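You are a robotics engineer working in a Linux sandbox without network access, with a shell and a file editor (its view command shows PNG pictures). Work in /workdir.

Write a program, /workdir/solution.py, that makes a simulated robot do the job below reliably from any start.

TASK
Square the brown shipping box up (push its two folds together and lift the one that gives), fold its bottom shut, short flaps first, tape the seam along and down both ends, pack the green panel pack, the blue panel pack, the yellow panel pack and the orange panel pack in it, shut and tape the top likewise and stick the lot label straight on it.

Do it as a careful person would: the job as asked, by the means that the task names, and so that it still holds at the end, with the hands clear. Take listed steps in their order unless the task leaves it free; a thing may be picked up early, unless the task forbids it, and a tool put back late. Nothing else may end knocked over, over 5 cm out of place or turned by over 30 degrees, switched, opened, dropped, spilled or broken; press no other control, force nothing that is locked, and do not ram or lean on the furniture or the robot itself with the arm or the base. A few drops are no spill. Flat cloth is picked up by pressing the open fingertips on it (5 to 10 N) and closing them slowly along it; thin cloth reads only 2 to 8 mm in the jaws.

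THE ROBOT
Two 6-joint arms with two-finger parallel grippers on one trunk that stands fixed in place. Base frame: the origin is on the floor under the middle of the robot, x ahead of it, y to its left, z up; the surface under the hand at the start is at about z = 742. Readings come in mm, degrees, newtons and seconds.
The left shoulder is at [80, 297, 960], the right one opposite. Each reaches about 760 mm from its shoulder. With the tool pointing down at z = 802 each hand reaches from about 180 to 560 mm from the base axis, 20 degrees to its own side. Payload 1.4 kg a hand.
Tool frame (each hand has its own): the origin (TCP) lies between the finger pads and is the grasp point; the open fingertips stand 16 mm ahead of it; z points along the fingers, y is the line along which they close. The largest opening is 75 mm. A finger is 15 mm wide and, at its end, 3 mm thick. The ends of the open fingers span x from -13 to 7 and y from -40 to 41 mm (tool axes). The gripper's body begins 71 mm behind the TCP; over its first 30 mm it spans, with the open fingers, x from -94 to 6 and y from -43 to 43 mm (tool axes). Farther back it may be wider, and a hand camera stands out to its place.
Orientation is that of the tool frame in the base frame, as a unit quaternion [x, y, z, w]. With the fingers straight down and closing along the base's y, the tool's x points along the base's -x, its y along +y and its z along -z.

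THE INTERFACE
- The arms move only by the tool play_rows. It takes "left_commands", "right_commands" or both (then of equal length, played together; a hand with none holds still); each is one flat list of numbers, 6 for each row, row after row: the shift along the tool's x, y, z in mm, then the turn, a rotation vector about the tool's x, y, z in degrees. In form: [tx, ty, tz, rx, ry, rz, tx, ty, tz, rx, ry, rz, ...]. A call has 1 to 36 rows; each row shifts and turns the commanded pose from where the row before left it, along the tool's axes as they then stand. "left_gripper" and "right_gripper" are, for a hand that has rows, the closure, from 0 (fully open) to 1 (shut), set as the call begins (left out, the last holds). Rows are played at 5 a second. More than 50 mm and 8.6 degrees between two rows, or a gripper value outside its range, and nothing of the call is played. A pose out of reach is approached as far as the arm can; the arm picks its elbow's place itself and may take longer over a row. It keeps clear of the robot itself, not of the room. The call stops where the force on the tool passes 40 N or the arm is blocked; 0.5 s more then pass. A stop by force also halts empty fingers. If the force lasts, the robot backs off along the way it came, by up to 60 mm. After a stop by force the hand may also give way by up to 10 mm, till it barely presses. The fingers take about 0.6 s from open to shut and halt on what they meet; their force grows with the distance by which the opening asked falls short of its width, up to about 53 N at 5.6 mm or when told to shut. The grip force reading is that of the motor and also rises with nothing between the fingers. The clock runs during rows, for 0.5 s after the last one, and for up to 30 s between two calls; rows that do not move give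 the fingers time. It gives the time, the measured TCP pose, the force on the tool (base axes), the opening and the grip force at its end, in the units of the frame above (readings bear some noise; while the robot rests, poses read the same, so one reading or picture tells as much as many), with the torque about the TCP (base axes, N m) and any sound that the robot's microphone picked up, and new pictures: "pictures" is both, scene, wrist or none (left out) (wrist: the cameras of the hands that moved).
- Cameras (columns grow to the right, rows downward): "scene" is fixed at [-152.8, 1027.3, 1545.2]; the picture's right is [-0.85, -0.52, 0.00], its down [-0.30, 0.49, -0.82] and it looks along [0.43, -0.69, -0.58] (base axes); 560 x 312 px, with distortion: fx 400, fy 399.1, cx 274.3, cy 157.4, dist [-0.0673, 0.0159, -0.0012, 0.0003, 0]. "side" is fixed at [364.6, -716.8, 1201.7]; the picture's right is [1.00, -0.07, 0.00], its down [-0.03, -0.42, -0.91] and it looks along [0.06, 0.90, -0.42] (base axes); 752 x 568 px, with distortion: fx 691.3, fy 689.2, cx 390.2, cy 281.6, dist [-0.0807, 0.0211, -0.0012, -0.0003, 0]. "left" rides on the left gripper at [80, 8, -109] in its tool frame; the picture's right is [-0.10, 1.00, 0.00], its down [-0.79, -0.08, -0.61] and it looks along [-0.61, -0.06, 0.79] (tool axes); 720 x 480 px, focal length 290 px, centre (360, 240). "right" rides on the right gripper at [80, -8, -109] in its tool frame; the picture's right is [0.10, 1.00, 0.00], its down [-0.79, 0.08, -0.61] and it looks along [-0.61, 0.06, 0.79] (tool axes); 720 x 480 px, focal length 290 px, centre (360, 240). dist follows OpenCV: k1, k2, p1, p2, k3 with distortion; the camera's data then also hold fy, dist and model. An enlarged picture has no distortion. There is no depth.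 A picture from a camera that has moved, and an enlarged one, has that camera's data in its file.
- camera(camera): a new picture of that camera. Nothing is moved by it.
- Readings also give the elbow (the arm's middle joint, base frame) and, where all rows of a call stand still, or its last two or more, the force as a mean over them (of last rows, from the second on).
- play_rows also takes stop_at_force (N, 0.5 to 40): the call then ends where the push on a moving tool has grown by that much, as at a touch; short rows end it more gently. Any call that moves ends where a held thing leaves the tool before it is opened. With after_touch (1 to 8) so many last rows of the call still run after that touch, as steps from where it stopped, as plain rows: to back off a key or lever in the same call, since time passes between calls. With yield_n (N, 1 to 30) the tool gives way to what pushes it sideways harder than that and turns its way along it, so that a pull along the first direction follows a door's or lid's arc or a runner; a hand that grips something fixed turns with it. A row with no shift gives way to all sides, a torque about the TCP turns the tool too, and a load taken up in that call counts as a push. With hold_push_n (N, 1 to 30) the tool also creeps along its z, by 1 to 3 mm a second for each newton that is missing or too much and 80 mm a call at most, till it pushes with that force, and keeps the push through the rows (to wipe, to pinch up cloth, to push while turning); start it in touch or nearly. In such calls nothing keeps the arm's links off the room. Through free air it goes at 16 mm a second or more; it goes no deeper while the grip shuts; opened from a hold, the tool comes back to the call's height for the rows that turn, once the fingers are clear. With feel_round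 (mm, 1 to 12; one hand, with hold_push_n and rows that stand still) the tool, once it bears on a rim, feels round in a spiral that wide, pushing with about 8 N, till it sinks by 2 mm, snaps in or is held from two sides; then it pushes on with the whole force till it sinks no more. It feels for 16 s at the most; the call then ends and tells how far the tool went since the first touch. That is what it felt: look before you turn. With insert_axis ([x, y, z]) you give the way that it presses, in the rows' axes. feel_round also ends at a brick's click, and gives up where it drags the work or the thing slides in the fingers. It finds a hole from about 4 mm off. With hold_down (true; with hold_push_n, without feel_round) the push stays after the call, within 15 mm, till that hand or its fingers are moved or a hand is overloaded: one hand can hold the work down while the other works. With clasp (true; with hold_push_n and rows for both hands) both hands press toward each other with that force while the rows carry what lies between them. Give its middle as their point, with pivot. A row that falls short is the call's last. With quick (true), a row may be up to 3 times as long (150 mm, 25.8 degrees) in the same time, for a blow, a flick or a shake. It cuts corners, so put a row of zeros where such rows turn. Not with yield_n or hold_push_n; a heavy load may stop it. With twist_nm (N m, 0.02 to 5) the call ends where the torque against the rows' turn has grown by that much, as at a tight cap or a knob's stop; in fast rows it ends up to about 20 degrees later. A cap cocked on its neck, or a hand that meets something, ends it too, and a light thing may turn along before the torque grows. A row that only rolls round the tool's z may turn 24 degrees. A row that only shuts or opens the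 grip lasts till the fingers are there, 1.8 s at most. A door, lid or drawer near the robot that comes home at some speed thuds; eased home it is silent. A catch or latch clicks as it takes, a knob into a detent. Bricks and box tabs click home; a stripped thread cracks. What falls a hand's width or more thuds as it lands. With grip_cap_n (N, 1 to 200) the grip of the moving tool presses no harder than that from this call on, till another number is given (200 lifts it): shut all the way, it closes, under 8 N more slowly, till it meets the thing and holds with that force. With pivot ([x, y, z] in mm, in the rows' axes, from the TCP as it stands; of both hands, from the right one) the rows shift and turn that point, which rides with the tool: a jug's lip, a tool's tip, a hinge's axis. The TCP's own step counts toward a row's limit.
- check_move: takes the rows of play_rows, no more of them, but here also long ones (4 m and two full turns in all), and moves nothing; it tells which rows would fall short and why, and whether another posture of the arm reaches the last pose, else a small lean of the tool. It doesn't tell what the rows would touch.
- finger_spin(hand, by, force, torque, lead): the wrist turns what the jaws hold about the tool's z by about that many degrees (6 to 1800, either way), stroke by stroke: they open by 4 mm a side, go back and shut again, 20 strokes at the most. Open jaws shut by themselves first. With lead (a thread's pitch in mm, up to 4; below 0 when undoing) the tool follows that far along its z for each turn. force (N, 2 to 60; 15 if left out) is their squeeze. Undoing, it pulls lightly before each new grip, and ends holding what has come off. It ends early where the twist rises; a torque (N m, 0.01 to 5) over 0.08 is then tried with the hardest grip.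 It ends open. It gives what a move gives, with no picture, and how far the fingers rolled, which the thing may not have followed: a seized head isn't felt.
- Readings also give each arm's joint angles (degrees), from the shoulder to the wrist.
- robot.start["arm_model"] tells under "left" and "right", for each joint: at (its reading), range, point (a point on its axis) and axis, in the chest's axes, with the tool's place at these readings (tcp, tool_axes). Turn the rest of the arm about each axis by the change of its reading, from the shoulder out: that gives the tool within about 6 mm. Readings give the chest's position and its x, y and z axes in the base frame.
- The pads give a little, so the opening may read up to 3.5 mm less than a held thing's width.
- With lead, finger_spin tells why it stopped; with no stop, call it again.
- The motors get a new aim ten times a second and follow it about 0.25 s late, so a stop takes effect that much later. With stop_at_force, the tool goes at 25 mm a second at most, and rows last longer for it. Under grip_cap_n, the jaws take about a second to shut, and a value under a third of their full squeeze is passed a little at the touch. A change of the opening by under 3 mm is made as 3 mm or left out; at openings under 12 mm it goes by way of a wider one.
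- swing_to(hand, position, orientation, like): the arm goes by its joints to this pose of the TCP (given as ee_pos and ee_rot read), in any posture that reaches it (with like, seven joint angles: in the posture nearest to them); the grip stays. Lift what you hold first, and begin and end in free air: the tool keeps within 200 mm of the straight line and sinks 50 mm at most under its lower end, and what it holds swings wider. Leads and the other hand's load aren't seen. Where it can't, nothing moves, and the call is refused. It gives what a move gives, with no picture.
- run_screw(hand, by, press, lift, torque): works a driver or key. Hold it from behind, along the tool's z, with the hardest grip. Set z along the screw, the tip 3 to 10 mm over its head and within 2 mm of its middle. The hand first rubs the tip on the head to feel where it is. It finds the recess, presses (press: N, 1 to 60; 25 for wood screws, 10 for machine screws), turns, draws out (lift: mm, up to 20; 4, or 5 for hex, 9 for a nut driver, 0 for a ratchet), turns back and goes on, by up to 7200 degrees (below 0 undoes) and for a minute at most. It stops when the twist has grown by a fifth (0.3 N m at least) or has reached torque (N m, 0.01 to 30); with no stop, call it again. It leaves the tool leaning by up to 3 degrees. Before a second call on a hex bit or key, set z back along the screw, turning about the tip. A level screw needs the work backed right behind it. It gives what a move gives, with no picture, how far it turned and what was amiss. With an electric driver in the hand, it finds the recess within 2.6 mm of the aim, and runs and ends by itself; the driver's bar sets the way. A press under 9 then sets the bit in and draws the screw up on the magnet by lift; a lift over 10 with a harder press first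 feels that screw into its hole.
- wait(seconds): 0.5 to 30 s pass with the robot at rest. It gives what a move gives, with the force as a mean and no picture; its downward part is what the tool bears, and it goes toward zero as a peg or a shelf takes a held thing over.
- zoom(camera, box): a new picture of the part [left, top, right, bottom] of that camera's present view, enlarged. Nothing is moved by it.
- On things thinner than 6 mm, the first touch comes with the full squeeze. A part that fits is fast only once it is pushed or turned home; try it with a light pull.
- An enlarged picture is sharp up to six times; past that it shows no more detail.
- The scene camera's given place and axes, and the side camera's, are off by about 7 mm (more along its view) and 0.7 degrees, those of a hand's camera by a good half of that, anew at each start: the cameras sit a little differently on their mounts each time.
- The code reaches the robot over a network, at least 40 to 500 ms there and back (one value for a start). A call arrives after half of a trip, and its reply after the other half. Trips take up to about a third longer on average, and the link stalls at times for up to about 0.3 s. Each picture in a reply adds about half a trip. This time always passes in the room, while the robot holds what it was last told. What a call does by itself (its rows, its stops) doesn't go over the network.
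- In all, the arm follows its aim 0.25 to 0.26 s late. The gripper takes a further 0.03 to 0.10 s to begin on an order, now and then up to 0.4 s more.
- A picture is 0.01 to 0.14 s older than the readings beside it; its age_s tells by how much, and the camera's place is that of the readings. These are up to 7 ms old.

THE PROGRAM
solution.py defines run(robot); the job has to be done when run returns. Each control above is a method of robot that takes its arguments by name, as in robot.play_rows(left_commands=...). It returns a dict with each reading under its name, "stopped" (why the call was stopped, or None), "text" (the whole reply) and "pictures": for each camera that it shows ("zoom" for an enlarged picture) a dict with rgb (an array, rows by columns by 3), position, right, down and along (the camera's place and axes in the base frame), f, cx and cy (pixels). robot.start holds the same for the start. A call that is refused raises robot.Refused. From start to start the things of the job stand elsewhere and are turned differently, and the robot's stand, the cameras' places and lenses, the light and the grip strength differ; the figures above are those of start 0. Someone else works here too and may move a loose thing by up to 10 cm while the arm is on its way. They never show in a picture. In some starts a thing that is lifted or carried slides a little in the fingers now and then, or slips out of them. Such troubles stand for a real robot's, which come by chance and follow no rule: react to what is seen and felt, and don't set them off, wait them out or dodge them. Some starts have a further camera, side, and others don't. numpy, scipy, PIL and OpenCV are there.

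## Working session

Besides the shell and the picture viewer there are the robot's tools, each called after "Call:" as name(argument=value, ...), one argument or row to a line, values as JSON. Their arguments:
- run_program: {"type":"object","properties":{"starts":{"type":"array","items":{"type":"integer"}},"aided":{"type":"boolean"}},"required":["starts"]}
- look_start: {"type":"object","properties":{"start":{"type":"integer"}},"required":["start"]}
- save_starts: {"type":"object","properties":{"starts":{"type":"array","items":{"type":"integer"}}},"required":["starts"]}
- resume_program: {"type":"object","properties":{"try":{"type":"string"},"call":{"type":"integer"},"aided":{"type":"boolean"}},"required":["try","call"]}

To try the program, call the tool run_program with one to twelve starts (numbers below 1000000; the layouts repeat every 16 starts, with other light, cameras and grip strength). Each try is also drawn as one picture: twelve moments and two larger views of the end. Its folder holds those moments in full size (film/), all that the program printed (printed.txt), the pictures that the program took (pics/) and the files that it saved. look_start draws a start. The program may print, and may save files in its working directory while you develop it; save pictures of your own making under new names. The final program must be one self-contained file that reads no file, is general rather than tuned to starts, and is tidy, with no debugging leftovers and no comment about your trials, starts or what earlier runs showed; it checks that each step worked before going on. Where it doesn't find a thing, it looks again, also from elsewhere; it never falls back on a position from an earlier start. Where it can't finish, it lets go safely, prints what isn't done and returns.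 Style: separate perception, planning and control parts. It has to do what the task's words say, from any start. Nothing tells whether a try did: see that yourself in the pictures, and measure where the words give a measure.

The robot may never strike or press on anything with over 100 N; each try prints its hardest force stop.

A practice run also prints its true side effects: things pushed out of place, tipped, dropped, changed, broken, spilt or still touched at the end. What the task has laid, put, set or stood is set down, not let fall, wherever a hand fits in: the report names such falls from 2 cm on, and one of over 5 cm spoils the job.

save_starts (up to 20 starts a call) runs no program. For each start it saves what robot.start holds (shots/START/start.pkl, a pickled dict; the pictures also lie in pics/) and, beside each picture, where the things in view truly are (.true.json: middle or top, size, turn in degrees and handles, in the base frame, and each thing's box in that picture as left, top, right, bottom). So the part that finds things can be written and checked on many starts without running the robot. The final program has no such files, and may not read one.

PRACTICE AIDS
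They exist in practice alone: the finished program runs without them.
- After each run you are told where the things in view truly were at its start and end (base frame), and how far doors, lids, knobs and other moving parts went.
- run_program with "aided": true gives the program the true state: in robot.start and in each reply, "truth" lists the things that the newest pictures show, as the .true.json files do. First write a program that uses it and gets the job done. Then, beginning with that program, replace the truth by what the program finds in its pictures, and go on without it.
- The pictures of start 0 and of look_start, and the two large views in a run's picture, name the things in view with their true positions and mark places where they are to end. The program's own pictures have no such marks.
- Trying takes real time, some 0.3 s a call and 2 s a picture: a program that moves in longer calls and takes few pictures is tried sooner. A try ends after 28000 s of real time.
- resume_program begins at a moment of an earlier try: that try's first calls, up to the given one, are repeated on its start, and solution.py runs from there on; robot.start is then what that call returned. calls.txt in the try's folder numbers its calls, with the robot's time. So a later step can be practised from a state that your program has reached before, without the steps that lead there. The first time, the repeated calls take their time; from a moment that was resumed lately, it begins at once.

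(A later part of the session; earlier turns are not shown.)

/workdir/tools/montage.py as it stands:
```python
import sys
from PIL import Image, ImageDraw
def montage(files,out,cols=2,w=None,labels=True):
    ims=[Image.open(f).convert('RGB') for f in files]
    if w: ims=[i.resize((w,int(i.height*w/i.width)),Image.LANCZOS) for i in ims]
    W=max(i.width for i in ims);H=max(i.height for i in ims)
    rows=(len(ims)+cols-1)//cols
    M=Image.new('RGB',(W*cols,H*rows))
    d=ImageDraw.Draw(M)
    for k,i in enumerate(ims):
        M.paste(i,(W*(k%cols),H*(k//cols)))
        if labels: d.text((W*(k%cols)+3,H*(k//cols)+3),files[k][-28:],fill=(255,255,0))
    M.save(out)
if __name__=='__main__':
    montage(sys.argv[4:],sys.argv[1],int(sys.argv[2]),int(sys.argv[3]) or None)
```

```bash
cd /workdir && cat src/10_geometry.py src/70_control.py
```

```text
import itertools
import re

import cv2
import numpy as np
from scipy.spatial.distance import cdist
from scipy.spatial.transform import Rotation

# ======================================================================================
# Geometry (mm and degrees, base frame)
# ======================================================================================

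EX, EY, EZ = np.eye(3)
HANDS = ('left', 'right')
SIDE = {'left': 1, 'right': -1}
OTHER = {'left': 'right', 'right': 'left'}
TABLE_Z = 740.0
MAT_Z = 742.0


class Failure(Exception):
    """A step cannot be completed."""


def vec(*values):
    return np.array(values, float)


def unit(v):
    v = np.asarray(v, float)
    return v / np.linalg.norm(v)


def cosd(a):
    return np.cos(np.radians(a))


def sind(a):
    return np.sin(np.radians(a))


def wrap(angle, period=360.0):
    return (angle + period / 2) % period - period / 2


def heading(v):
    return float(np.degrees(np.arctan2(v[1], v[0])))


def level(angle):
    """Horizontal unit vector with this heading."""
    return vec(cosd(angle), sind(angle), 0)


def skew(v):
    """Cross-product matrix of one vector or of many."""
    v = np.asarray(v, float)
    m = np.zeros(v.shape + (3,))
    m[..., 0, 1], m[..., 0, 2], m[..., 1, 2] = -v[..., 2], v[..., 1], -v[..., 0]
    return m - np.swapaxes(m, -1, -2)


def from_rotvec(v):
    return cv2.Rodrigues(np.radians(np.asarray(v, float)))[0]


def to_rotvec(R):
    return np.degrees(cv2.Rodrigues(np.ascontiguousarray(R))[0].ravel())


def turn(axis, angle):
    return from_rotvec(unit(axis) * angle)


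def axes(z, x):
    """Rotation with this z axis and an x axis as near to x as can be."""
    z = unit(z)
    x = unit(np.asarray(x, float) - z * (z @ x))
    return np.column_stack([x, np.cross(z, x), z])


DOWN = axes(-EZ, -EX)


class Pose:
    """A rigid frame; `a @ b` composes frames or maps points."""

    def __init__(self, p=(0, 0, 0), R=np.eye(3)):
        self.p, self.R = np.array(p, float), np.array(R, float)

    def __matmul__(self, other):
        if isinstance(other, Pose):
            return Pose(self.p + self.R @ other.p, self.R @ other.R)
        return np.asarray(other, float) @ self.R.T + self.p

    def inv(self):
        return Pose(-self.R.T @ self.p, self.R.T)

    def moved(self, shift):
        return Pose(self.p + shift, self.R)

    def turned(self, axis, angle, about):
        R = turn(axis, angle)
        return Pose(about + R @ (self.p - about), R @ self.R)

    def blend(self, other, part):
        return Pose(self.p + (other.p - self.p) * part, self.R @ from_rotvec(to_rotvec(self.R.T @ other.R) * part))

    def gap(self, other):
        """Distance and angle to another frame."""
        return np.linalg.norm(other.p - self.p), np.linalg.norm(to_rotvec(self.R.T @ other.R))


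def flat_pose(centre, yaw):
    return Pose(centre, turn(EZ, yaw))


# ======================================================================================
# Control: moving the hands
# ======================================================================================

ROWS_PER_CALL = 36
FINGERTIP = vec(0, 0, 16)


class Step:
    """A true tool pose, with the force that a point of the tool is to exert there."""

    def __init__(self, pose, push=(0, 0, 0), at=FINGERTIP):
        self.pose, self.push, self.at = pose, np.array(push, float), np.array(at, float)

    def blend(self, other, part):
        at = other.at if not self.push.any() else self.at if not other.push.any() else self.at + (other.at - self.at) * part
        return Step(self.pose.blend(other.pose, part), self.push + (other.push - self.push) * part, at)


class Load:
    """What a hand holds: its weight, and its centre and bulk (spheres) in the tool frame."""

    def __init__(self, weight, centre, spheres):
        self.weight, self.centre, self.spheres = weight, np.array(centre, float), spheres


class Rig:
    """Moves the hands by their true poses and keeps the latest readings."""

    def __init__(self, robot):
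        self.robot, self.reading = robot, robot.start
        self.arms = {hand: Arm(hand) for hand in HANDS}
        self.aim = {hand: self.read_pose(hand) for hand in HANDS}
        self.last = dict.fromkeys(HANDS)
        self.loads = dict.fromkeys(HANDS)

    def read_pose(self, hand):
        return Pose(self.reading[hand + '_ee_pos'], Rotation.from_quat(self.reading[hand + '_ee_rot']).as_matrix())

    def angles(self, hand):
        return np.array(self.reading[hand + '_joint angles'])[[0, 1, 3, 4, 5, 6]]

    def asked(self, hand):
        return self.arms[hand].inverse(self.aim[hand])[0]

    def opening(self, hand):
        return self.reading[hand + '_width']

    def force(self, hand):
        return np.array(self.reading.get(hand + '_mean force') or self.reading[hand + '_force'])

    def torques(self, hand):
        """Outside torques on the joints, from how far the motors trail their command."""
        return np.clip((self.angles(hand) - self.asked(hand)) / JOINT_GIVE, -3, 3)

    def tool(self, hand):
        """Where the tool truly is."""
        return self.arms[hand].correction(self.angles(hand), self.torques(hand)) @ self.read_pose(hand)

    def weight(self, hand):
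        load = self.loads[hand]
        return [(load.centre, -EZ * load.weight)] if load else []

    def target(self, hand):
        """The true pose that the present command stands for."""
        return self.last[hand].pose if self.last[hand] else self.arms[hand].pose_at(self.asked(hand), self.weight(hand))

    def angles_for(self, hand, step):
        step = step if isinstance(step, Step) else Step(step)
        return self.arms[hand].angles_for(step.pose, self.weight(hand) + [(step.at, -step.push)] * bool(step.push.any()))

    def view(self, hand, picture):
        return View(picture, self.arms[hand], self.angles(hand), self.opening(hand), self.torques(hand))

    def look(self, hand):
        return self.view(hand, self.robot.camera(camera=hand)['pictures'][hand])

    def play(self, commands, grips=None, **options):
        """Plays commanded poses, one a row; returns False where the robot stopped short."""
        count = max(map(len, commands.values()))
        commands = {hand: poses + poses[-1:] * (count - len(poses)) for hand, poses in commands.items()}
        for first in range(0, count, ROWS_PER_CALL):
            parts = {hand: [self.aim[hand]] + poses[first:first + ROWS_PER_CALL] for hand, poses in commands.items()}
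            arguments = {hand + '_gripper': float(grip) for hand, grip in (grips or {}).items() if grip is not None}
            for hand, poses in parts.items():
                steps = [a.inv() @ b for a, b in zip(poses, poses[1:])]
                arguments[hand + '_commands'] = [float(x) for step in steps for x in (*step.p, *to_rotvec(step.R))]
            self.reading = self.robot.play_rows(**arguments, **options)
            if self.reading['stopped']:
                self.aim.update({hand: self.aim_after_stop(hand, poses) for hand, poses in parts.items()})
                self.last.update(dict.fromkeys(parts))
                return False
            self.aim.update({hand: poses[-1] for hand, poses in parts.items()})
        return True

    def aim_after_stop(self, hand, poses):
        """A stop leaves the command on the rows' line, as far along as the tool got."""
        named = re.search(r'row (\d+)', self.reading['stopped'])
        last = min(int(named.group(1)), len(poses) - 1) if named else len(poses) - 1
        first = max(last - 3, 0) if named else 0
        line = [poses[i].blend(poses[i + 1], part) for i in range(first, last) for part in np.linspace(0, 1, 11)]
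        now = self.read_pose(hand)
        return min(line[::-1] or poses[:1], key=lambda pose: np.hypot(*(pose.gap(now) * vec(1, 3))))

    def follow(self, paths, grips=None, step=30, spin=6, rest=0, **options):
        """Leads the hands through their waypoints together, `step` mm and `spin` degrees a row at most."""
        at = {hand: self.last[hand] or Step(self.target(hand)) for hand in paths}
        drift = {hand: self.asked(hand) - self.angles_for(hand, at[hand])[0] for hand in paths}
        commands = {hand: [] for hand in paths}
        for i in range(max(map(len, paths.values()))):
            to = {hand: path[min(i, len(path) - 1)] for hand, path in paths.items()}
            to = {hand: goal if isinstance(goal, Step) else Step(goal) for hand, goal in to.items()}
            count = 1
            for hand in paths:
                now, then = (commands[hand] or [self.aim[hand]])[-1], self.arms[hand].forward(self.angles_for(hand, to[hand])[0])
                count = max(count, int(np.ceil(np.max(now.gap(then) / vec(step, spin)))))
            for hand in paths:
                for part in np.arange(1, count + 1) / count:
                    q = self.angles_for(hand, at[hand].blend(to[hand], part))[0] + drift[hand] * (1 - part) * (i == 0)
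                    commands[hand].append(self.arms[hand].forward(q))
            at = to
        self.last.update(at)
        return self.play({hand: poses + poses[-1:] * rest for hand, poses in commands.items()}, grips, **options)

    def move(self, hand, *waypoints, grip=None, **options):
        return self.follow({hand: waypoints}, {hand: grip}, **options)

    def shift(self, hand, by, **options):
        return self.move(hand, self.target(hand).moved(by), **options)

    def grip(self, hand, closure, rows=3, **options):
        return self.play({hand: [self.aim[hand]] * rows}, {hand: closure}, **options)

    def sweep(self, routes, grips=None, pace=1.0, **options):
        """Leads the arms by their joints through lists of joint angles."""
        commands = {}
        for hand, route in routes.items():
            arm = self.arms[hand]
            commands[hand], at, self.last[hand] = [], self.asked(hand), None
            for q in route:
                probe = [arm.forward(at + (q - at) * part) for part in np.linspace(0, 1, 21)]
                count = int(np.ceil(max(1, 20 * np.max([a.gap(b) / vec(42, 8) / pace for a, b in zip(probe, probe[1:])]))))
                commands[hand] += [arm.forward(at + (q - at) * (k + 1) / count) for k in range(count)]
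                commands[hand] += commands[hand][-1:] * (q is not route[-1])
                at = q
        return self.play(commands, grips, **options)

    def body(self, hand, opening=None):
        return Body(self.arms[hand], self.opening(hand) if opening is None else opening, self.loads[hand] and self.loads[hand].spheres)

    def space(self, hand, blocks):
        """What this hand has to keep clear of: the blocks and the other arm."""
        other = OTHER[hand]
        return Space(blocks, self.body(other).spheres(self.angles(other)))

    def travel(self, hand, pose, blocks, grip=None, pace=1.0):
        """Takes a hand through free air to a pose."""
        arm = self.arms[hand]
        opening = max(self.opening(hand), 0 if grip is None else 75 * (1 - grip))
        start = arm.angles_for(self.target(hand))[0]
        route = find_route(self.body(hand, opening), self.space(hand, blocks), start, arm.angles_for(pose)[0])
        return self.sweep({hand: [q - JOINT_GIVE * arm.torques(q, self.weight(hand)) for q in route[:-1]]
                           + [self.angles_for(hand, pose)[0]]}, {hand: grip}, pace)

    def settle(self, goals, tolerance=1.0, tries=3):
        """Nudges resting hands until they are truly at their goals."""
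        for _ in range(tries):
            off = {hand: goal for hand, goal in goals.items() if np.max(self.tool(hand).gap(goal) / vec(1, .7)) > tolerance}
            if not off:
                break
            nudged = {}
            for hand, goal in off.items():
                tool, target = self.tool(hand), self.target(hand)
                nudged[hand] = [Pose(target.p + goal.p - tool.p, goal.R @ tool.R.T @ target.R)]
            self.follow(nudged)
```

Call:
resume_program(
  try="033_start0",
  call=38,
  aided=true,
)

```text
start 0: the program ran to its end; ended at 92 s after 14 calls; force stops 0; side effects: lot carton back bottom is still touched; picture: runs/038_start0/film.png
truly, at the start (base frame, mm): brown shipping box middle [430.0, 105.0, 744.0], turned -94.0 degrees; green panel pack middle [298.0, 418.0, 760.0], turned -43.0 degrees; brown shipping box inside top [385.0, 108.0, 820.0], turned -94.0 degrees; blue panel pack middle [335.0, 299.0, 760.0], turned 27.0 degrees; yellow panel pack middle [322.0, -218.0, 761.0], turned -16.0 degrees; orange panel pack middle [494.0, -202.0, 760.0], turned 10.0 degrees; lot label middle [397.0, 425.0, 815.0], turned -84.0 degrees; brown shipping box back bottom flap middle [330.0, -38.0, 753.0], turned to 0.0 degrees (shut 90.0, open 0.0); brown shipping box right bottom flap middle [331.0, -73.0, 746.0], turned to -0.0 degrees (shut 90.0, open 0.0); brown shipping box back wall middle [418.0, -45.0, 753.0], turned to 178.0 degrees (shut 90.0, open 0.0); brown shipping box right wall middle [415.0, -80.0, 746.0], turned to 2.0 degrees (shut 90.0, open 0.0); brown shipping box front bottom flap middle [341.0, 112.0, 744.0], turned to 0.0 degrees (shut 90.0, open 0.0); brown shipping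 box left bottom flap middle [348.0, 147.0, 750.0], turned to 0.0 degrees (shut 90.0, open 0.0); brown shipping box left wall middle [433.0, 140.0, 750.0], turned to 2.0 degrees (shut 90.0, open 0.0); brown shipping box back top flap middle [507.0, -52.0, 753.0], turned to 0.0 degrees (shut 90.0, open 0.0); label feeder middle [434.0, 429.0, 777.0], turned -84.0 degrees
truly, at the end (base frame, mm): brown shipping box middle [377.0, -72.0, 859.0], turned -92.0 degrees; green panel pack middle [298.0, 418.0, 760.0], turned -43.0 degrees; blue panel pack middle [335.0, 299.0, 760.0], turned 27.0 degrees; yellow panel pack middle [322.0, -218.0, 761.0], turned -16.0 degrees; orange panel pack middle [494.0, -205.0, 760.0], turned 12.0 degrees; lot label middle [397.0, 425.0, 815.0], turned -84.0 degrees; brown shipping box right bottom flap middle [403.0, -146.0, 949.0], turned to 86.5 degrees (shut 90.0, open 0.0); brown shipping box back bottom flap middle [429.0, -73.0, 1017.0], turned to 17.4 degrees (shut 90.0, open 0.0); brown shipping box right wall middle [432.0, -186.0, 912.0], turned to 88.1 degrees (shut 90.0, open 0.0); brown shipping box back wall middle [494.0, -77.0, 958.0], turned to 91.9 degrees (shut 90.0, open 0.0); brown shipping box front bottom flap middle [320.0, -68.0, 926.0], turned to 0.0 degrees (shut 90.0, open 0.0); brown shipping box right top flap middle [487.0, -188.0, 847.0], turned to 2.6 degrees (shut 90.0, open 0.0); brown shipping box left bottom flap middle [400.0, 3.0, 948.0], turned to 75.1 degrees (shut 90.0, open 0.0); brown shipping box left wall middle [439.0, 38.0, 905.0], turned to 88.1 degrees (shut 90.0, open 0.0); brown shipping box back top flap middle [552.0, -81.0, 891.0], turned to -1.2 degrees (shut 90.0, open 0.0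); brown shipping box left top flap middle [494.0, 34.0, 840.0], turned to -0.0 degrees (shut 90.0, open 0.0)
truly, parts that move: brown shipping box back bottom flap turns from 90 (shut) to 0 (open) degrees: 0 at the start, 0 to 40.9 on the way, 17.4 at the end; brown shipping box right bottom flap turns from 90 (shut) to 0 (open) degrees: -0 at the start, -0 to 101 on the way, 86.5 at the end; brown shipping box back wall turns from 90 (shut) to 0 (open) degrees: 178 at the start, 91.1 to 178 on the way, 91.9 at the end; brown shipping box right wall turns from 90 (shut) to 0 (open) degrees: 2 at the start, 2 to 88.9 on the way, 88.1 at the end; brown shipping box front bottom flap turns from 90 (shut) to 0 (open) degrees: 0 at the start, 0 to 0 on the way, 0 at the end; brown shipping box left bottom flap turns from 90 (shut) to 0 (open) degrees: 0 at the start, 0 to 100.7 on the way, 75.1 at the end; brown shipping box left wall turns from 90 (shut) to 0 (open) degrees: 2 at the start, 2 to 88.9 on the way, 88.1 at the end; brown shipping box back top flap turns from 90 (shut) to 0 (open) degrees: 0 at the start, -1.8 to 0.1 on the way, -1.2 at the end
[397.5   1.5 919. ] -88.0
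   [42] short bB0 fB0 lB94 rB97 bT-0 fT0 lT-0 rT0 bw93 lw87 rw87 [322.0, 4.0, 868.0] -87.0 90
[42] t=80.8  | l [474.   89.4 923.1] lag[-3.4 -5.1 -3.8] F[ 0.7 -0.2  5.3] w30.1 | r [479.1 -77.  921.2] lag[-2.8  1.1 -1.9] F[-0.4 -1.   4.6] w29.7
   [44] th 30 bB19 fB0 lB101 rB101 bT-2 fT0 lT-0 rT0 bw93 lw87 rw87 [313.0, 4.0, 868.0] -88.0 90
[44] t=83.2  | l [454.1  85.7 924.3] lag[ 1.8 -1.9  3.7] F[-0.5  0.7  5.2] w30.2 | r [460.7 -77.4 924.6] lag[0.8 1.  3.4] F[2.3 0.  5.5] w29.9
   [46] th 50 bB32 fB0 lB92 rB92 bT-2 fT0 lT-0 rT0 bw92 lw88 rw88 [306.0, 4.0, 868.0] -88.0 90
[46] t=85.0  | l [443.6  84.6 932.3] lag[ 0.9 -1.3  4.8] F[ 2.1 -0.4  3.4] w30.2 | r [450.5 -77.8 934.4] lag[-0.4  1.   2.6] F[1.9 0.5 3.4] w29.9
   [48] th 75 bB41 fB0 lB85 rB97 bT-1 fT0 lT-0 rT0 bw91 lw89 rw89 [312.0, 4.0, 866.0] -89.0 79
[48] t=87.7  | l [435.   85.9 963. ] lag[ -5.1  -3.1 -17.8] F[0.7 0.8 6.4] w30.2 | r [440.5 -77.4 962.4] lag[ -5.1  -0.  -17.2] F[-1.1 -2.9 14.7] w29.5
   [50] out bB28 fB0 lB82 rB86 bT-1 fT0 lT-0 rT0 bw91 lw89 rw89 [325.0, -15.0, 876.0] -104.0 90
[399.5 -35.  927. ] -104.0
  UNREACH left 11 17 [ 446.4   39.8 1040.7] [ 20.7  56.   13.8 105.5  37.1 -74.7] -17.5
EXC Failure('unreachable') ['run:829', 'main:889', 'follow:693', 'play:794']
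```

```bash
cd /workdir && cat src/20_arm.py src/30_view.py src/60_clearance.py; cat tools/last.sh
```

```text
# ======================================================================================
# Arm kinematics
# ======================================================================================

JOINT_RANGE = np.array([[-148, 173], [-88, 118], [2, 175], [-88, 88], [2, 178], [-118, 118]], float)
JOINT_FLEX = vec(0, .05, .03, .4, .6, .2)       # degrees per N m
JOINT_GIVE = vec(.716, .716, .716, 5.73, 5.73, 5.73)       # degrees per N m by which a motor trails its command
JOINT_PLAY = vec(0, 0, 0, .1, .1, .06)          # degrees, taken up by gravity
UPPER_ARM, FOREARM, WRIST_LINK, HAND_LENGTH, HAND_OFFSET = 264.0, np.hypot(60, 245), 74.1, 166.25, 44.0
CAMERA_MOUNT = {
    'left': Pose((81.2, 9.15, -110.05), axes((-.6092, -.059, .7908), (-.0967, .9953, 0))),
    'right': Pose((80.1, -7.85, -109.2), axes((-.6091, .0602, .7908), (.098, .9952, 0)))}


class Arm:
    """One arm: its nominal kinematics, and how far the real one departs from its readings."""

    def __init__(self, hand):
        self.hand, s = hand, SIDE[hand]
        self.side = s
        self.points = np.array([[60, 300 * s, 919.1], [80, 300 * s, 960], [80, 300 * s, 1224], [20, 300 * s, 1469],
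                                [-19.5, 300 * s, 1543.1], [20, 264.8 * s, 1543.1]])
        self.axes = np.array([[0, 0, -s], [0, 1, 0], [0, 1, 0], [0, 1, 0], [-s, 0, 0], [0, 1, 0]], float)
        self.zero_tool = Pose((64, 133.8 * s, 1543.1), axes((0, -s, 0), EX))
        self.errors = np.zeros(15)      # joint offsets (6), base shift (3), camera shift (3), camera turn (3)

    def chain(self, q):
        """Nominal tool pose, and a point on and the direction of each joint's axis."""
        R, t, points, directions = np.eye(3), np.zeros(3), [], []
        for point, axis, angle in zip(self.points, self.axes, q):
            points.append(R @ point + t)
            directions.append(R @ axis)
            R = R @ from_rotvec(axis * angle)
            t = points[-1] - R @ point
        return Pose(t, R) @ self.zero_tool, np.array(points), np.array(directions)

    def forward(self, q):
        return self.chain(q)[0]

    def inverse(self, pose):
        """Nominal joint angles (elbow up) and the arm's spare length; below 0 is out of reach."""
        s = self.side
        wrist = pose.p - HAND_OFFSET * pose.R[:, 0] - HAND_LENGTH * pose.R[:, 2] - vec(60, 300 * s, 960)
        azimuth = heading(wrist)
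        x, _, z = (turn(EZ, -azimuth) @ pose.R).T
        pitch = np.degrees(np.arctan2(z[0], z[2]))
        pitch += 360 * (pitch < -70)
        out = np.hypot(wrist[0], wrist[1]) - 20 - WRIST_LINK * sind(pitch)
        up = wrist[2] - WRIST_LINK * cosd(pitch)
        span = np.hypot(out, up)
        bend = np.arccos(np.clip((span ** 2 - UPPER_ARM ** 2 - FOREARM ** 2) / (2 * UPPER_ARM * FOREARM), -1, 1))
        shoulder = np.degrees(np.arctan2(out, up) - np.arctan2(FOREARM * np.sin(bend), UPPER_ARM + FOREARM * np.cos(bend)))
        elbow = np.degrees(bend + np.arctan2(60, 245))
        x0 = vec(cosd(pitch), 0, -sind(pitch))
        q = vec(-s * azimuth, shoulder, elbow, pitch - shoulder - elbow, np.degrees(np.arccos(np.clip(-s * z[1], -1, 1))),
                -s * np.degrees(np.arctan2(np.cross(x0, x) @ z, x0 @ x)))
        return q, UPPER_ARM + FOREARM - span

    def bend(self, q):
        """True minus read joint angles: offsets, and flex and play under the arm's own weight."""
        tool, points, directions = self.chain(q)
        wrist = tool @ (-HAND_OFFSET, 0, -HAND_LENGTH)
        centres = np.array([points[0], (points[1] + points[2]) / 2, (points[2] + points[3]) / 2, (points[3] + wrist) / 2,
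                            wrist, tool @ (-36, 0, -91)])
        weights = vec(0, 12.2, 8.3, 4.5, 3.4, 4.9)
        lever = np.cumsum((weights[:, None] * centres)[::-1], 0)[::-1] - np.cumsum(weights[::-1])[::-1, None] * points
        torque = (lever[:, 0] * directions[:, 1] - lever[:, 1] * directions[:, 0]) / 1000
        return self.errors[:6] + JOINT_FLEX * torque + JOINT_PLAY * np.tanh(torque / .03)

    def torques(self, q, forces):
        """Joint torques from outside forces, each given as (point in the tool frame, force)."""
        tool, points, directions = self.chain(q)
        return sum(((np.cross(tool @ at - points, force) * directions).sum(1) / 1000 for at, force in forces), np.zeros(6))

    def correction(self, q, torques=0):
        """The motion that takes anything read on the hand at these angles to its true place."""
        return self.forward(q + self.bend(q) + JOINT_FLEX * torques).moved(self.errors[6:9]) @ self.forward(q).inv()

    def mount(self):
        nominal = CAMERA_MOUNT[self.hand]
        return Pose(nominal.p + self.errors[9:12], from_rotvec(self.errors[12:15]) @ nominal.R)

    def angles_for(self, pose, forces=()):
        """The angles to ask for so that the tool truly has this pose under these forces, and their margin to the limits."""
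        true, spare = self.inverse(pose.moved(-self.errors[6:9]))
        q = true - self.bend(true)
        if forces:
            q = q - (JOINT_FLEX + JOINT_GIVE) * self.torques(true, forces)
        return q, min((q - JOINT_RANGE[:, 0]).min(), (JOINT_RANGE[:, 1] - q).min(), spare / 2)

    def pose_at(self, q, forces=()):
        """Where the tool truly comes to rest when these angles are asked for."""
        true = q
        for _ in range(3):
            true = q + self.bend(true) + (JOINT_FLEX + JOINT_GIVE) * self.torques(true, forces)
        return self.forward(true).moved(self.errors[6:9])


# ======================================================================================
# Perception: pictures
# ======================================================================================


class View:
    """A hand camera's picture, placed where that camera truly was."""

    def __init__(self, picture, arm, q, opening, torques=0):
        self.rgb, self.arm, self.q, self.opening, self.torques = picture['rgb'], arm, q, opening, torques
        self.f, self.centre = picture['f'], vec(picture['cx'], picture['cy']) - .5
        self.read = Pose(picture['position'], axes(picture['along'], picture['right']))
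        self.place()

    def place(self):
        """Applies the arm's present calibration."""
        self.tool = self.arm.correction(self.q, self.torques) @ self.read @ CAMERA_MOUNT[self.arm.hand].inv()
        self.pose = self.tool @ self.arm.mount()

    def project(self, points):
        """Pixels and depths of points."""
        d = (np.asarray(points, float) - self.pose.p) @ self.pose.R
        return self.centre + self.f * d[..., :2] / np.maximum(d[..., 2:], 1), d[..., 2]

    def rays(self, pixels):
        xy = (np.asarray(pixels, float) - self.centre) / self.f
        d = np.concatenate([xy, np.ones_like(xy[..., :1])], -1) @ self.pose.R.T
        return d / np.linalg.norm(d, axis=-1, keepdims=True)

    def on_level(self, pixels, z):
        """Where the pixels' rays meet the level z."""
        d = self.rays(pixels)
        return self.pose.p + d * (z - self.pose.p[2]) / np.minimum(d[..., 2:], -1e-3)

    def clear(self):
        """Mask of the pixels that the hand's own gripper does not cover."""
        mask = np.ones(self.rgb.shape[:2], np.uint8)
        half = self.opening / 2
        parts = [[(x, s * (half + y), z) for x, y, z in
                  ((11, -2, 19), (11, 7, 19), (-14, -2, 19), (-14, 7, 19), (-94, -2, -66), (9, -2, -66), (9, 26, -66), (-94, 26, -66))]
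                 for s in (-1, 1)]
        parts.append([(x, y, z) for x in (-96, 10) for y in (-52, 52) for z in (-60, -125)])
        for part in parts:
            pixels = self.project(self.tool @ np.array(part))[0]
            cv2.fillConvexPoly(mask, cv2.convexHull(np.clip(pixels, -9000, 9000).astype(np.int32)), 0)
        return mask

    def sample(self, image, pixels, interpolation=cv2.INTER_LINEAR):
        return cv2.remap(image, pixels.astype(np.float32), None, interpolation)


# ======================================================================================
# Planning: clearance and free routes
# ======================================================================================

ROUTE_MARGIN = 22.0


class Block:
    """A box-shaped obstacle."""

    def __init__(self, pose, size):
        self.pose, self.half = pose, np.asarray(size, float) / 2

    def corners(self):
        return self.pose @ (self.half * np.array(list(itertools.product((-1, 1), repeat=3))))


FURNITURE = [Block(Pose((500, 0, TABLE_Z - 100)), (1400, 2400, 200)), Block(Pose((-20, 0, 870)), (300, 860, 60))]


def hand_spheres(opening):
    """The hand as spheres (x, y, z, radius) in the tool frame."""
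    layers = ((12, (-9, 3), 4), (2, (-19, -8, 2), 5), (-12, (-31, -15, 0), 7), (-28, (-45, -24, -3), 9),
              (-44, (-60, -42, -23, -5), 11), (-58, (-76, -53, -30, -7), 13))
    fingers = [(x, side * (opening / 2 + .9 * r), z, r) for side in (-1, 1) for z, xs, r in layers for x in xs]
    body = [(x, y, -86, 19) for x in (-78, -55, -33, -10) for y in (-27, 0, 27)] + [(-44, 0, z, 34) for z in (-118, -142, -166)]
    camera = [(x, 0, -114, 10) for x in (10, 26, 42, 58)] + [(82, 0, -112, 22)]
    return np.array(fingers + body + camera, float)


class Body:
    """An arm with its hand, and with what that holds, as spheres."""

    def __init__(self, arm, opening, load=None):
        self.arm = arm
        self.hand = hand_spheres(opening) if load is None else np.vstack([hand_spheres(opening), load])
        self.radii = np.r_[self.hand[:, 3], [36] * 4, [33] * 7, [45] * 6]

    def centres(self, q):
        tool, points, directions = self.arm.chain(q + self.arm.errors[:6])
        wrist = tool @ (-HAND_OFFSET, 0, -HAND_LENGTH)
        forearm = turn(directions[2], np.degrees(np.arctan2(60, 245))) @ (points[3] - points[2]) * 245 / FOREARM
        return self.arm.errors[6:9] + np.vstack([
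            tool @ self.hand[:, :3], wrist + np.outer((50, 72), unit(points[4] - wrist)),
            points[3] + np.outer((-10, 10), directions[3]), points[3] - np.outer(np.linspace(.12, 1, 7), forearm),
            points[1] + np.outer(np.linspace(.25, 1, 6), points[2] - points[1])])

    def spheres(self, q):
        return np.column_stack([self.centres(q), self.radii])


class Space:
    """What a moving arm has to keep clear of: blocks, and spheres of the other arm."""

    def __init__(self, blocks, spheres=None):
        blocks = FURNITURE + list(blocks)
        self.R, self.half = np.array([b.pose.R for b in blocks]), np.array([b.half for b in blocks])[:, None]
        self.origin = np.array([b.pose.p @ b.pose.R for b in blocks])[:, None]
        self.spheres = spheres

    def gaps(self, spheres):
        """Each sphere's distance to the nearest obstacle."""
        out = np.abs(spheres[:, :3] @ self.R - self.origin) - self.half
        gaps = (np.linalg.norm(np.maximum(out, 0), axis=2) + np.minimum(out.max(2), 0)).min(0)
        if self.spheres is not None:
            gaps = np.minimum(gaps, (cdist(spheres[:, :3], self.spheres[:, :3]) - self.spheres[:, 3]).min(1))
        return gaps - spheres[:, 3]

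    def clearance(self, body, q):
        return self.gaps(body.spheres(q)).min()


def find_route(body, space, start, goal):
    """Joint angles to pass, in straight joint moves, so as to get from start to goal untouched."""
    ends = [(s[:, :3], space.gaps(s) - 2) for s in (body.spheres(start), body.spheres(goal))]
    weights = vec(7, 7, 6, 4, 3, 2)       # rough mm per degree

    def free(q):
        spheres = body.spheres(q)
        needs = [gaps + .25 * np.linalg.norm(spheres[:, :3] - centres, axis=1) for centres, gaps in ends]
        return (space.gaps(spheres) >= np.minimum(np.minimum(*needs), ROUTE_MARGIN)).all()

    def passable(a, b):
        count = int(np.linalg.norm((b - a) * weights) / 14) + 1
        order = np.argsort(np.arange(count) * .618 % 1)[::-1]
        return all(free(a + (b - a) * (k + .5) / count) for k in order)

    def shortened(route):
        if len(route) < 3:
            return route
        skip = next(k for k in range(len(route) - 1, 0, -1) if k == 1 or passable(route[0], route[k]))
        return route[:1] + shortened(route[skip:])

    if passable(start, goal):
        return [goal]
    random = np.random.default_rng(0)
    trees = [[[start]], [[goal]]]
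    for attempt in range(2500):
        grown, other = trees[attempt % 2], trees[1 - attempt % 2]
        spread = vec(15, 20, 20, 25, 25, 25) * random.uniform(.2, 1 + attempt / 300)
        aim = np.clip(start + (goal - start) * random.random() + spread * random.normal(size=6), *(JOINT_RANGE + (4, -4)).T)
        branch = min(grown, key=lambda b: np.linalg.norm((b[-1] - aim) * weights))
        new = branch[-1] + (aim - branch[-1]) * min(1, random.uniform(40, 200) / np.linalg.norm((aim - branch[-1]) * weights))
        if not (free(new) and passable(branch[-1], new)):
            continue
        grown.append(branch + [new])
        for meeting in (other[0], min(other, key=lambda b: np.linalg.norm((b[-1] - new) * weights))):
            if passable(new, meeting[-1]):
                route = grown[-1] + meeting[::-1]
                return shortened(route[::-1] if attempt % 2 else route)[1:]
    raise Failure('no free way for the %s arm' % body.arm.hand)


#!/bin/bash
# last.sh pattern cols width [first] [count] : montage of the newest run's pictures
d=${RUN:-$(ls -d /workdir/runs/*/ | tail -1)}
python3 /workdir/tools/montage.py /workdir/view/m.png $2 $3 $(ls $d/pics/*.png | grep -v '/000_' | grep -E "$1" | tail -n +${4:-1} | head -${5:-24})
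```

```bash
cd /workdir && tools/last.sh side 3 520 2 6
```

```text
(no output)
```

View /workdir/view/m.png

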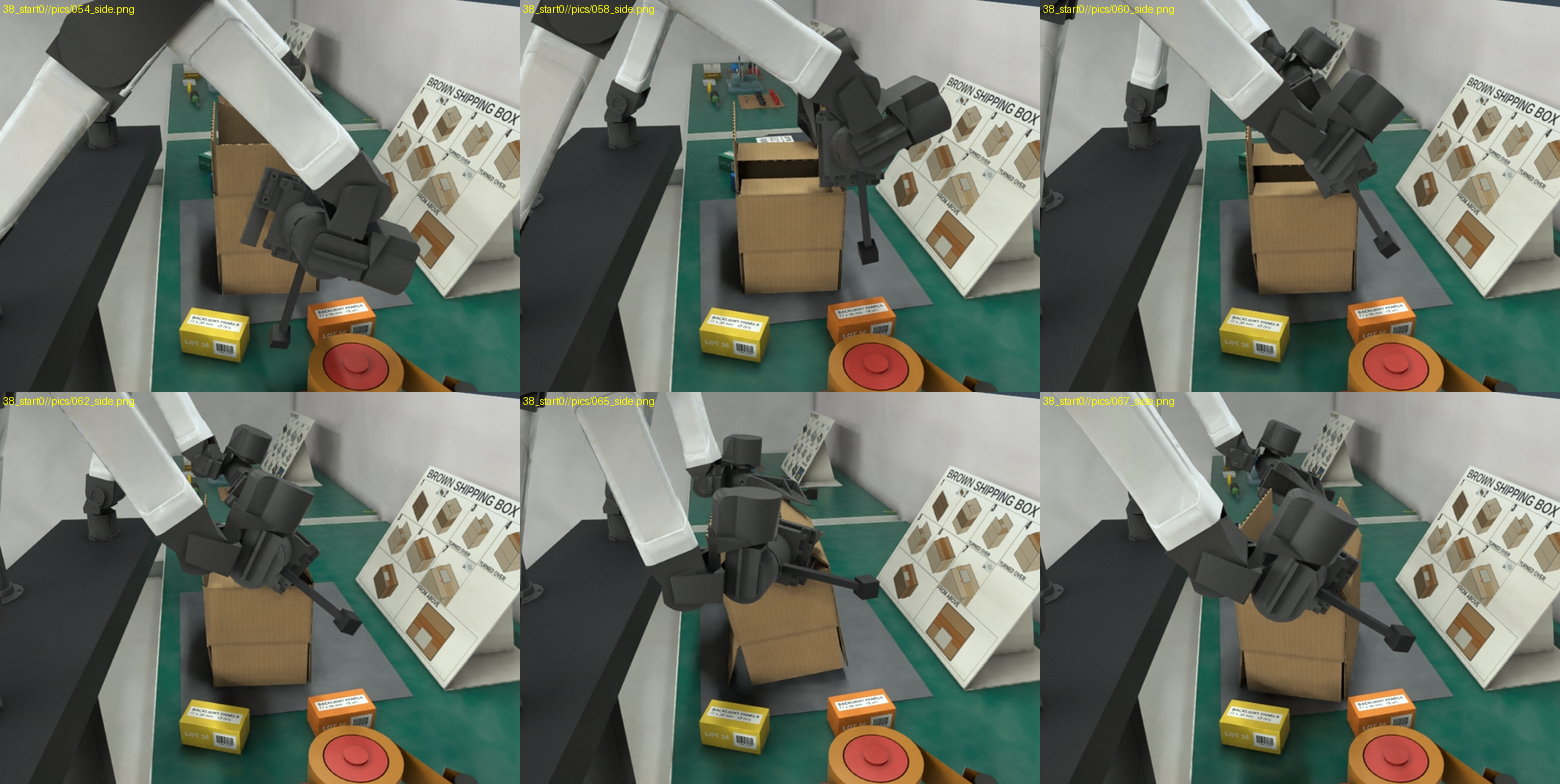

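```bash
cd /workdir && ls view/ | head -50; ls runs | tr '\n' ' '; for r in 002 003 004 005 006 023 024 025 026 027 028 037; do echo; echo $r; ls runs/${r}_*/pics/ | grep zoom | grep png | tr '\n' ' '; done
```

```text
kin_007_start0.pkl
kin_007_start5.pkl
m.png
m2.png
sfm_007_start0.pkl
sfm_007_start5.pkl
002_start0 003_start0 004_start0 005_start0 006_start0 007_start0 007_start5 009_start0 010_start0 011_start0 012_start0 013_start0 014_start0 015_start0 016_start0 017_start0 018_start0 019_start0 020_start0 021_start0 022_start16 022_start32 023_start16 023_start32 024_start9 025_start0 026_start0 027_start0 028_start0 029_start0 030_start0 031_start0 032_start0 033_start0 034_start0 035_start0 036_start0 037_start0 038_start0 
002
001_zoom.png 002_zoom.png 003_zoom.png 004_zoom.png 005_zoom.png 006_zoom.png 007_zoom.png 008_zoom.png 009_zoom.png 
003

004
005_zoom.png 008_zoom.png 011_zoom.png 
005
003_zoom.png 007_zoom.png 016_zoom.png 018_zoom.png 
006

023

024

025
003_zoom.png 044_zoom.png 
026
045_zoom.png 054_zoom.png 056_zoom.png 059_zoom.png 061_zoom.png 064_zoom.png 066_zoom.png 069_zoom.png 
027
057_zoom.png 060_zoom.png 065_zoom.png 068_zoom.png 073_zoom.png 076_zoom.png 
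028
060_zoom.png 063_zoom.png 068_zoom.png 071_zoom.png 076_zoom.png 079_zoom.png 084_zoom.png 087_zoom.png 
037
133_zoom.png 135_zoom.png 138_zoom.png 140_zoom.png 143_zoom.png 146_zoom.png 148_zoom.png 
```

```bash
cd /workdir && python3 tools/montage.py view/m.png 3 620 runs/002_start0/pics/00[1-9]_zoom.png && python3 tools/montage.py view/m2.png 3 620 runs/025_start0/pics/*_zoom.png runs/037_start0/pics/*_zoom.png
```

```text
(no output)
```

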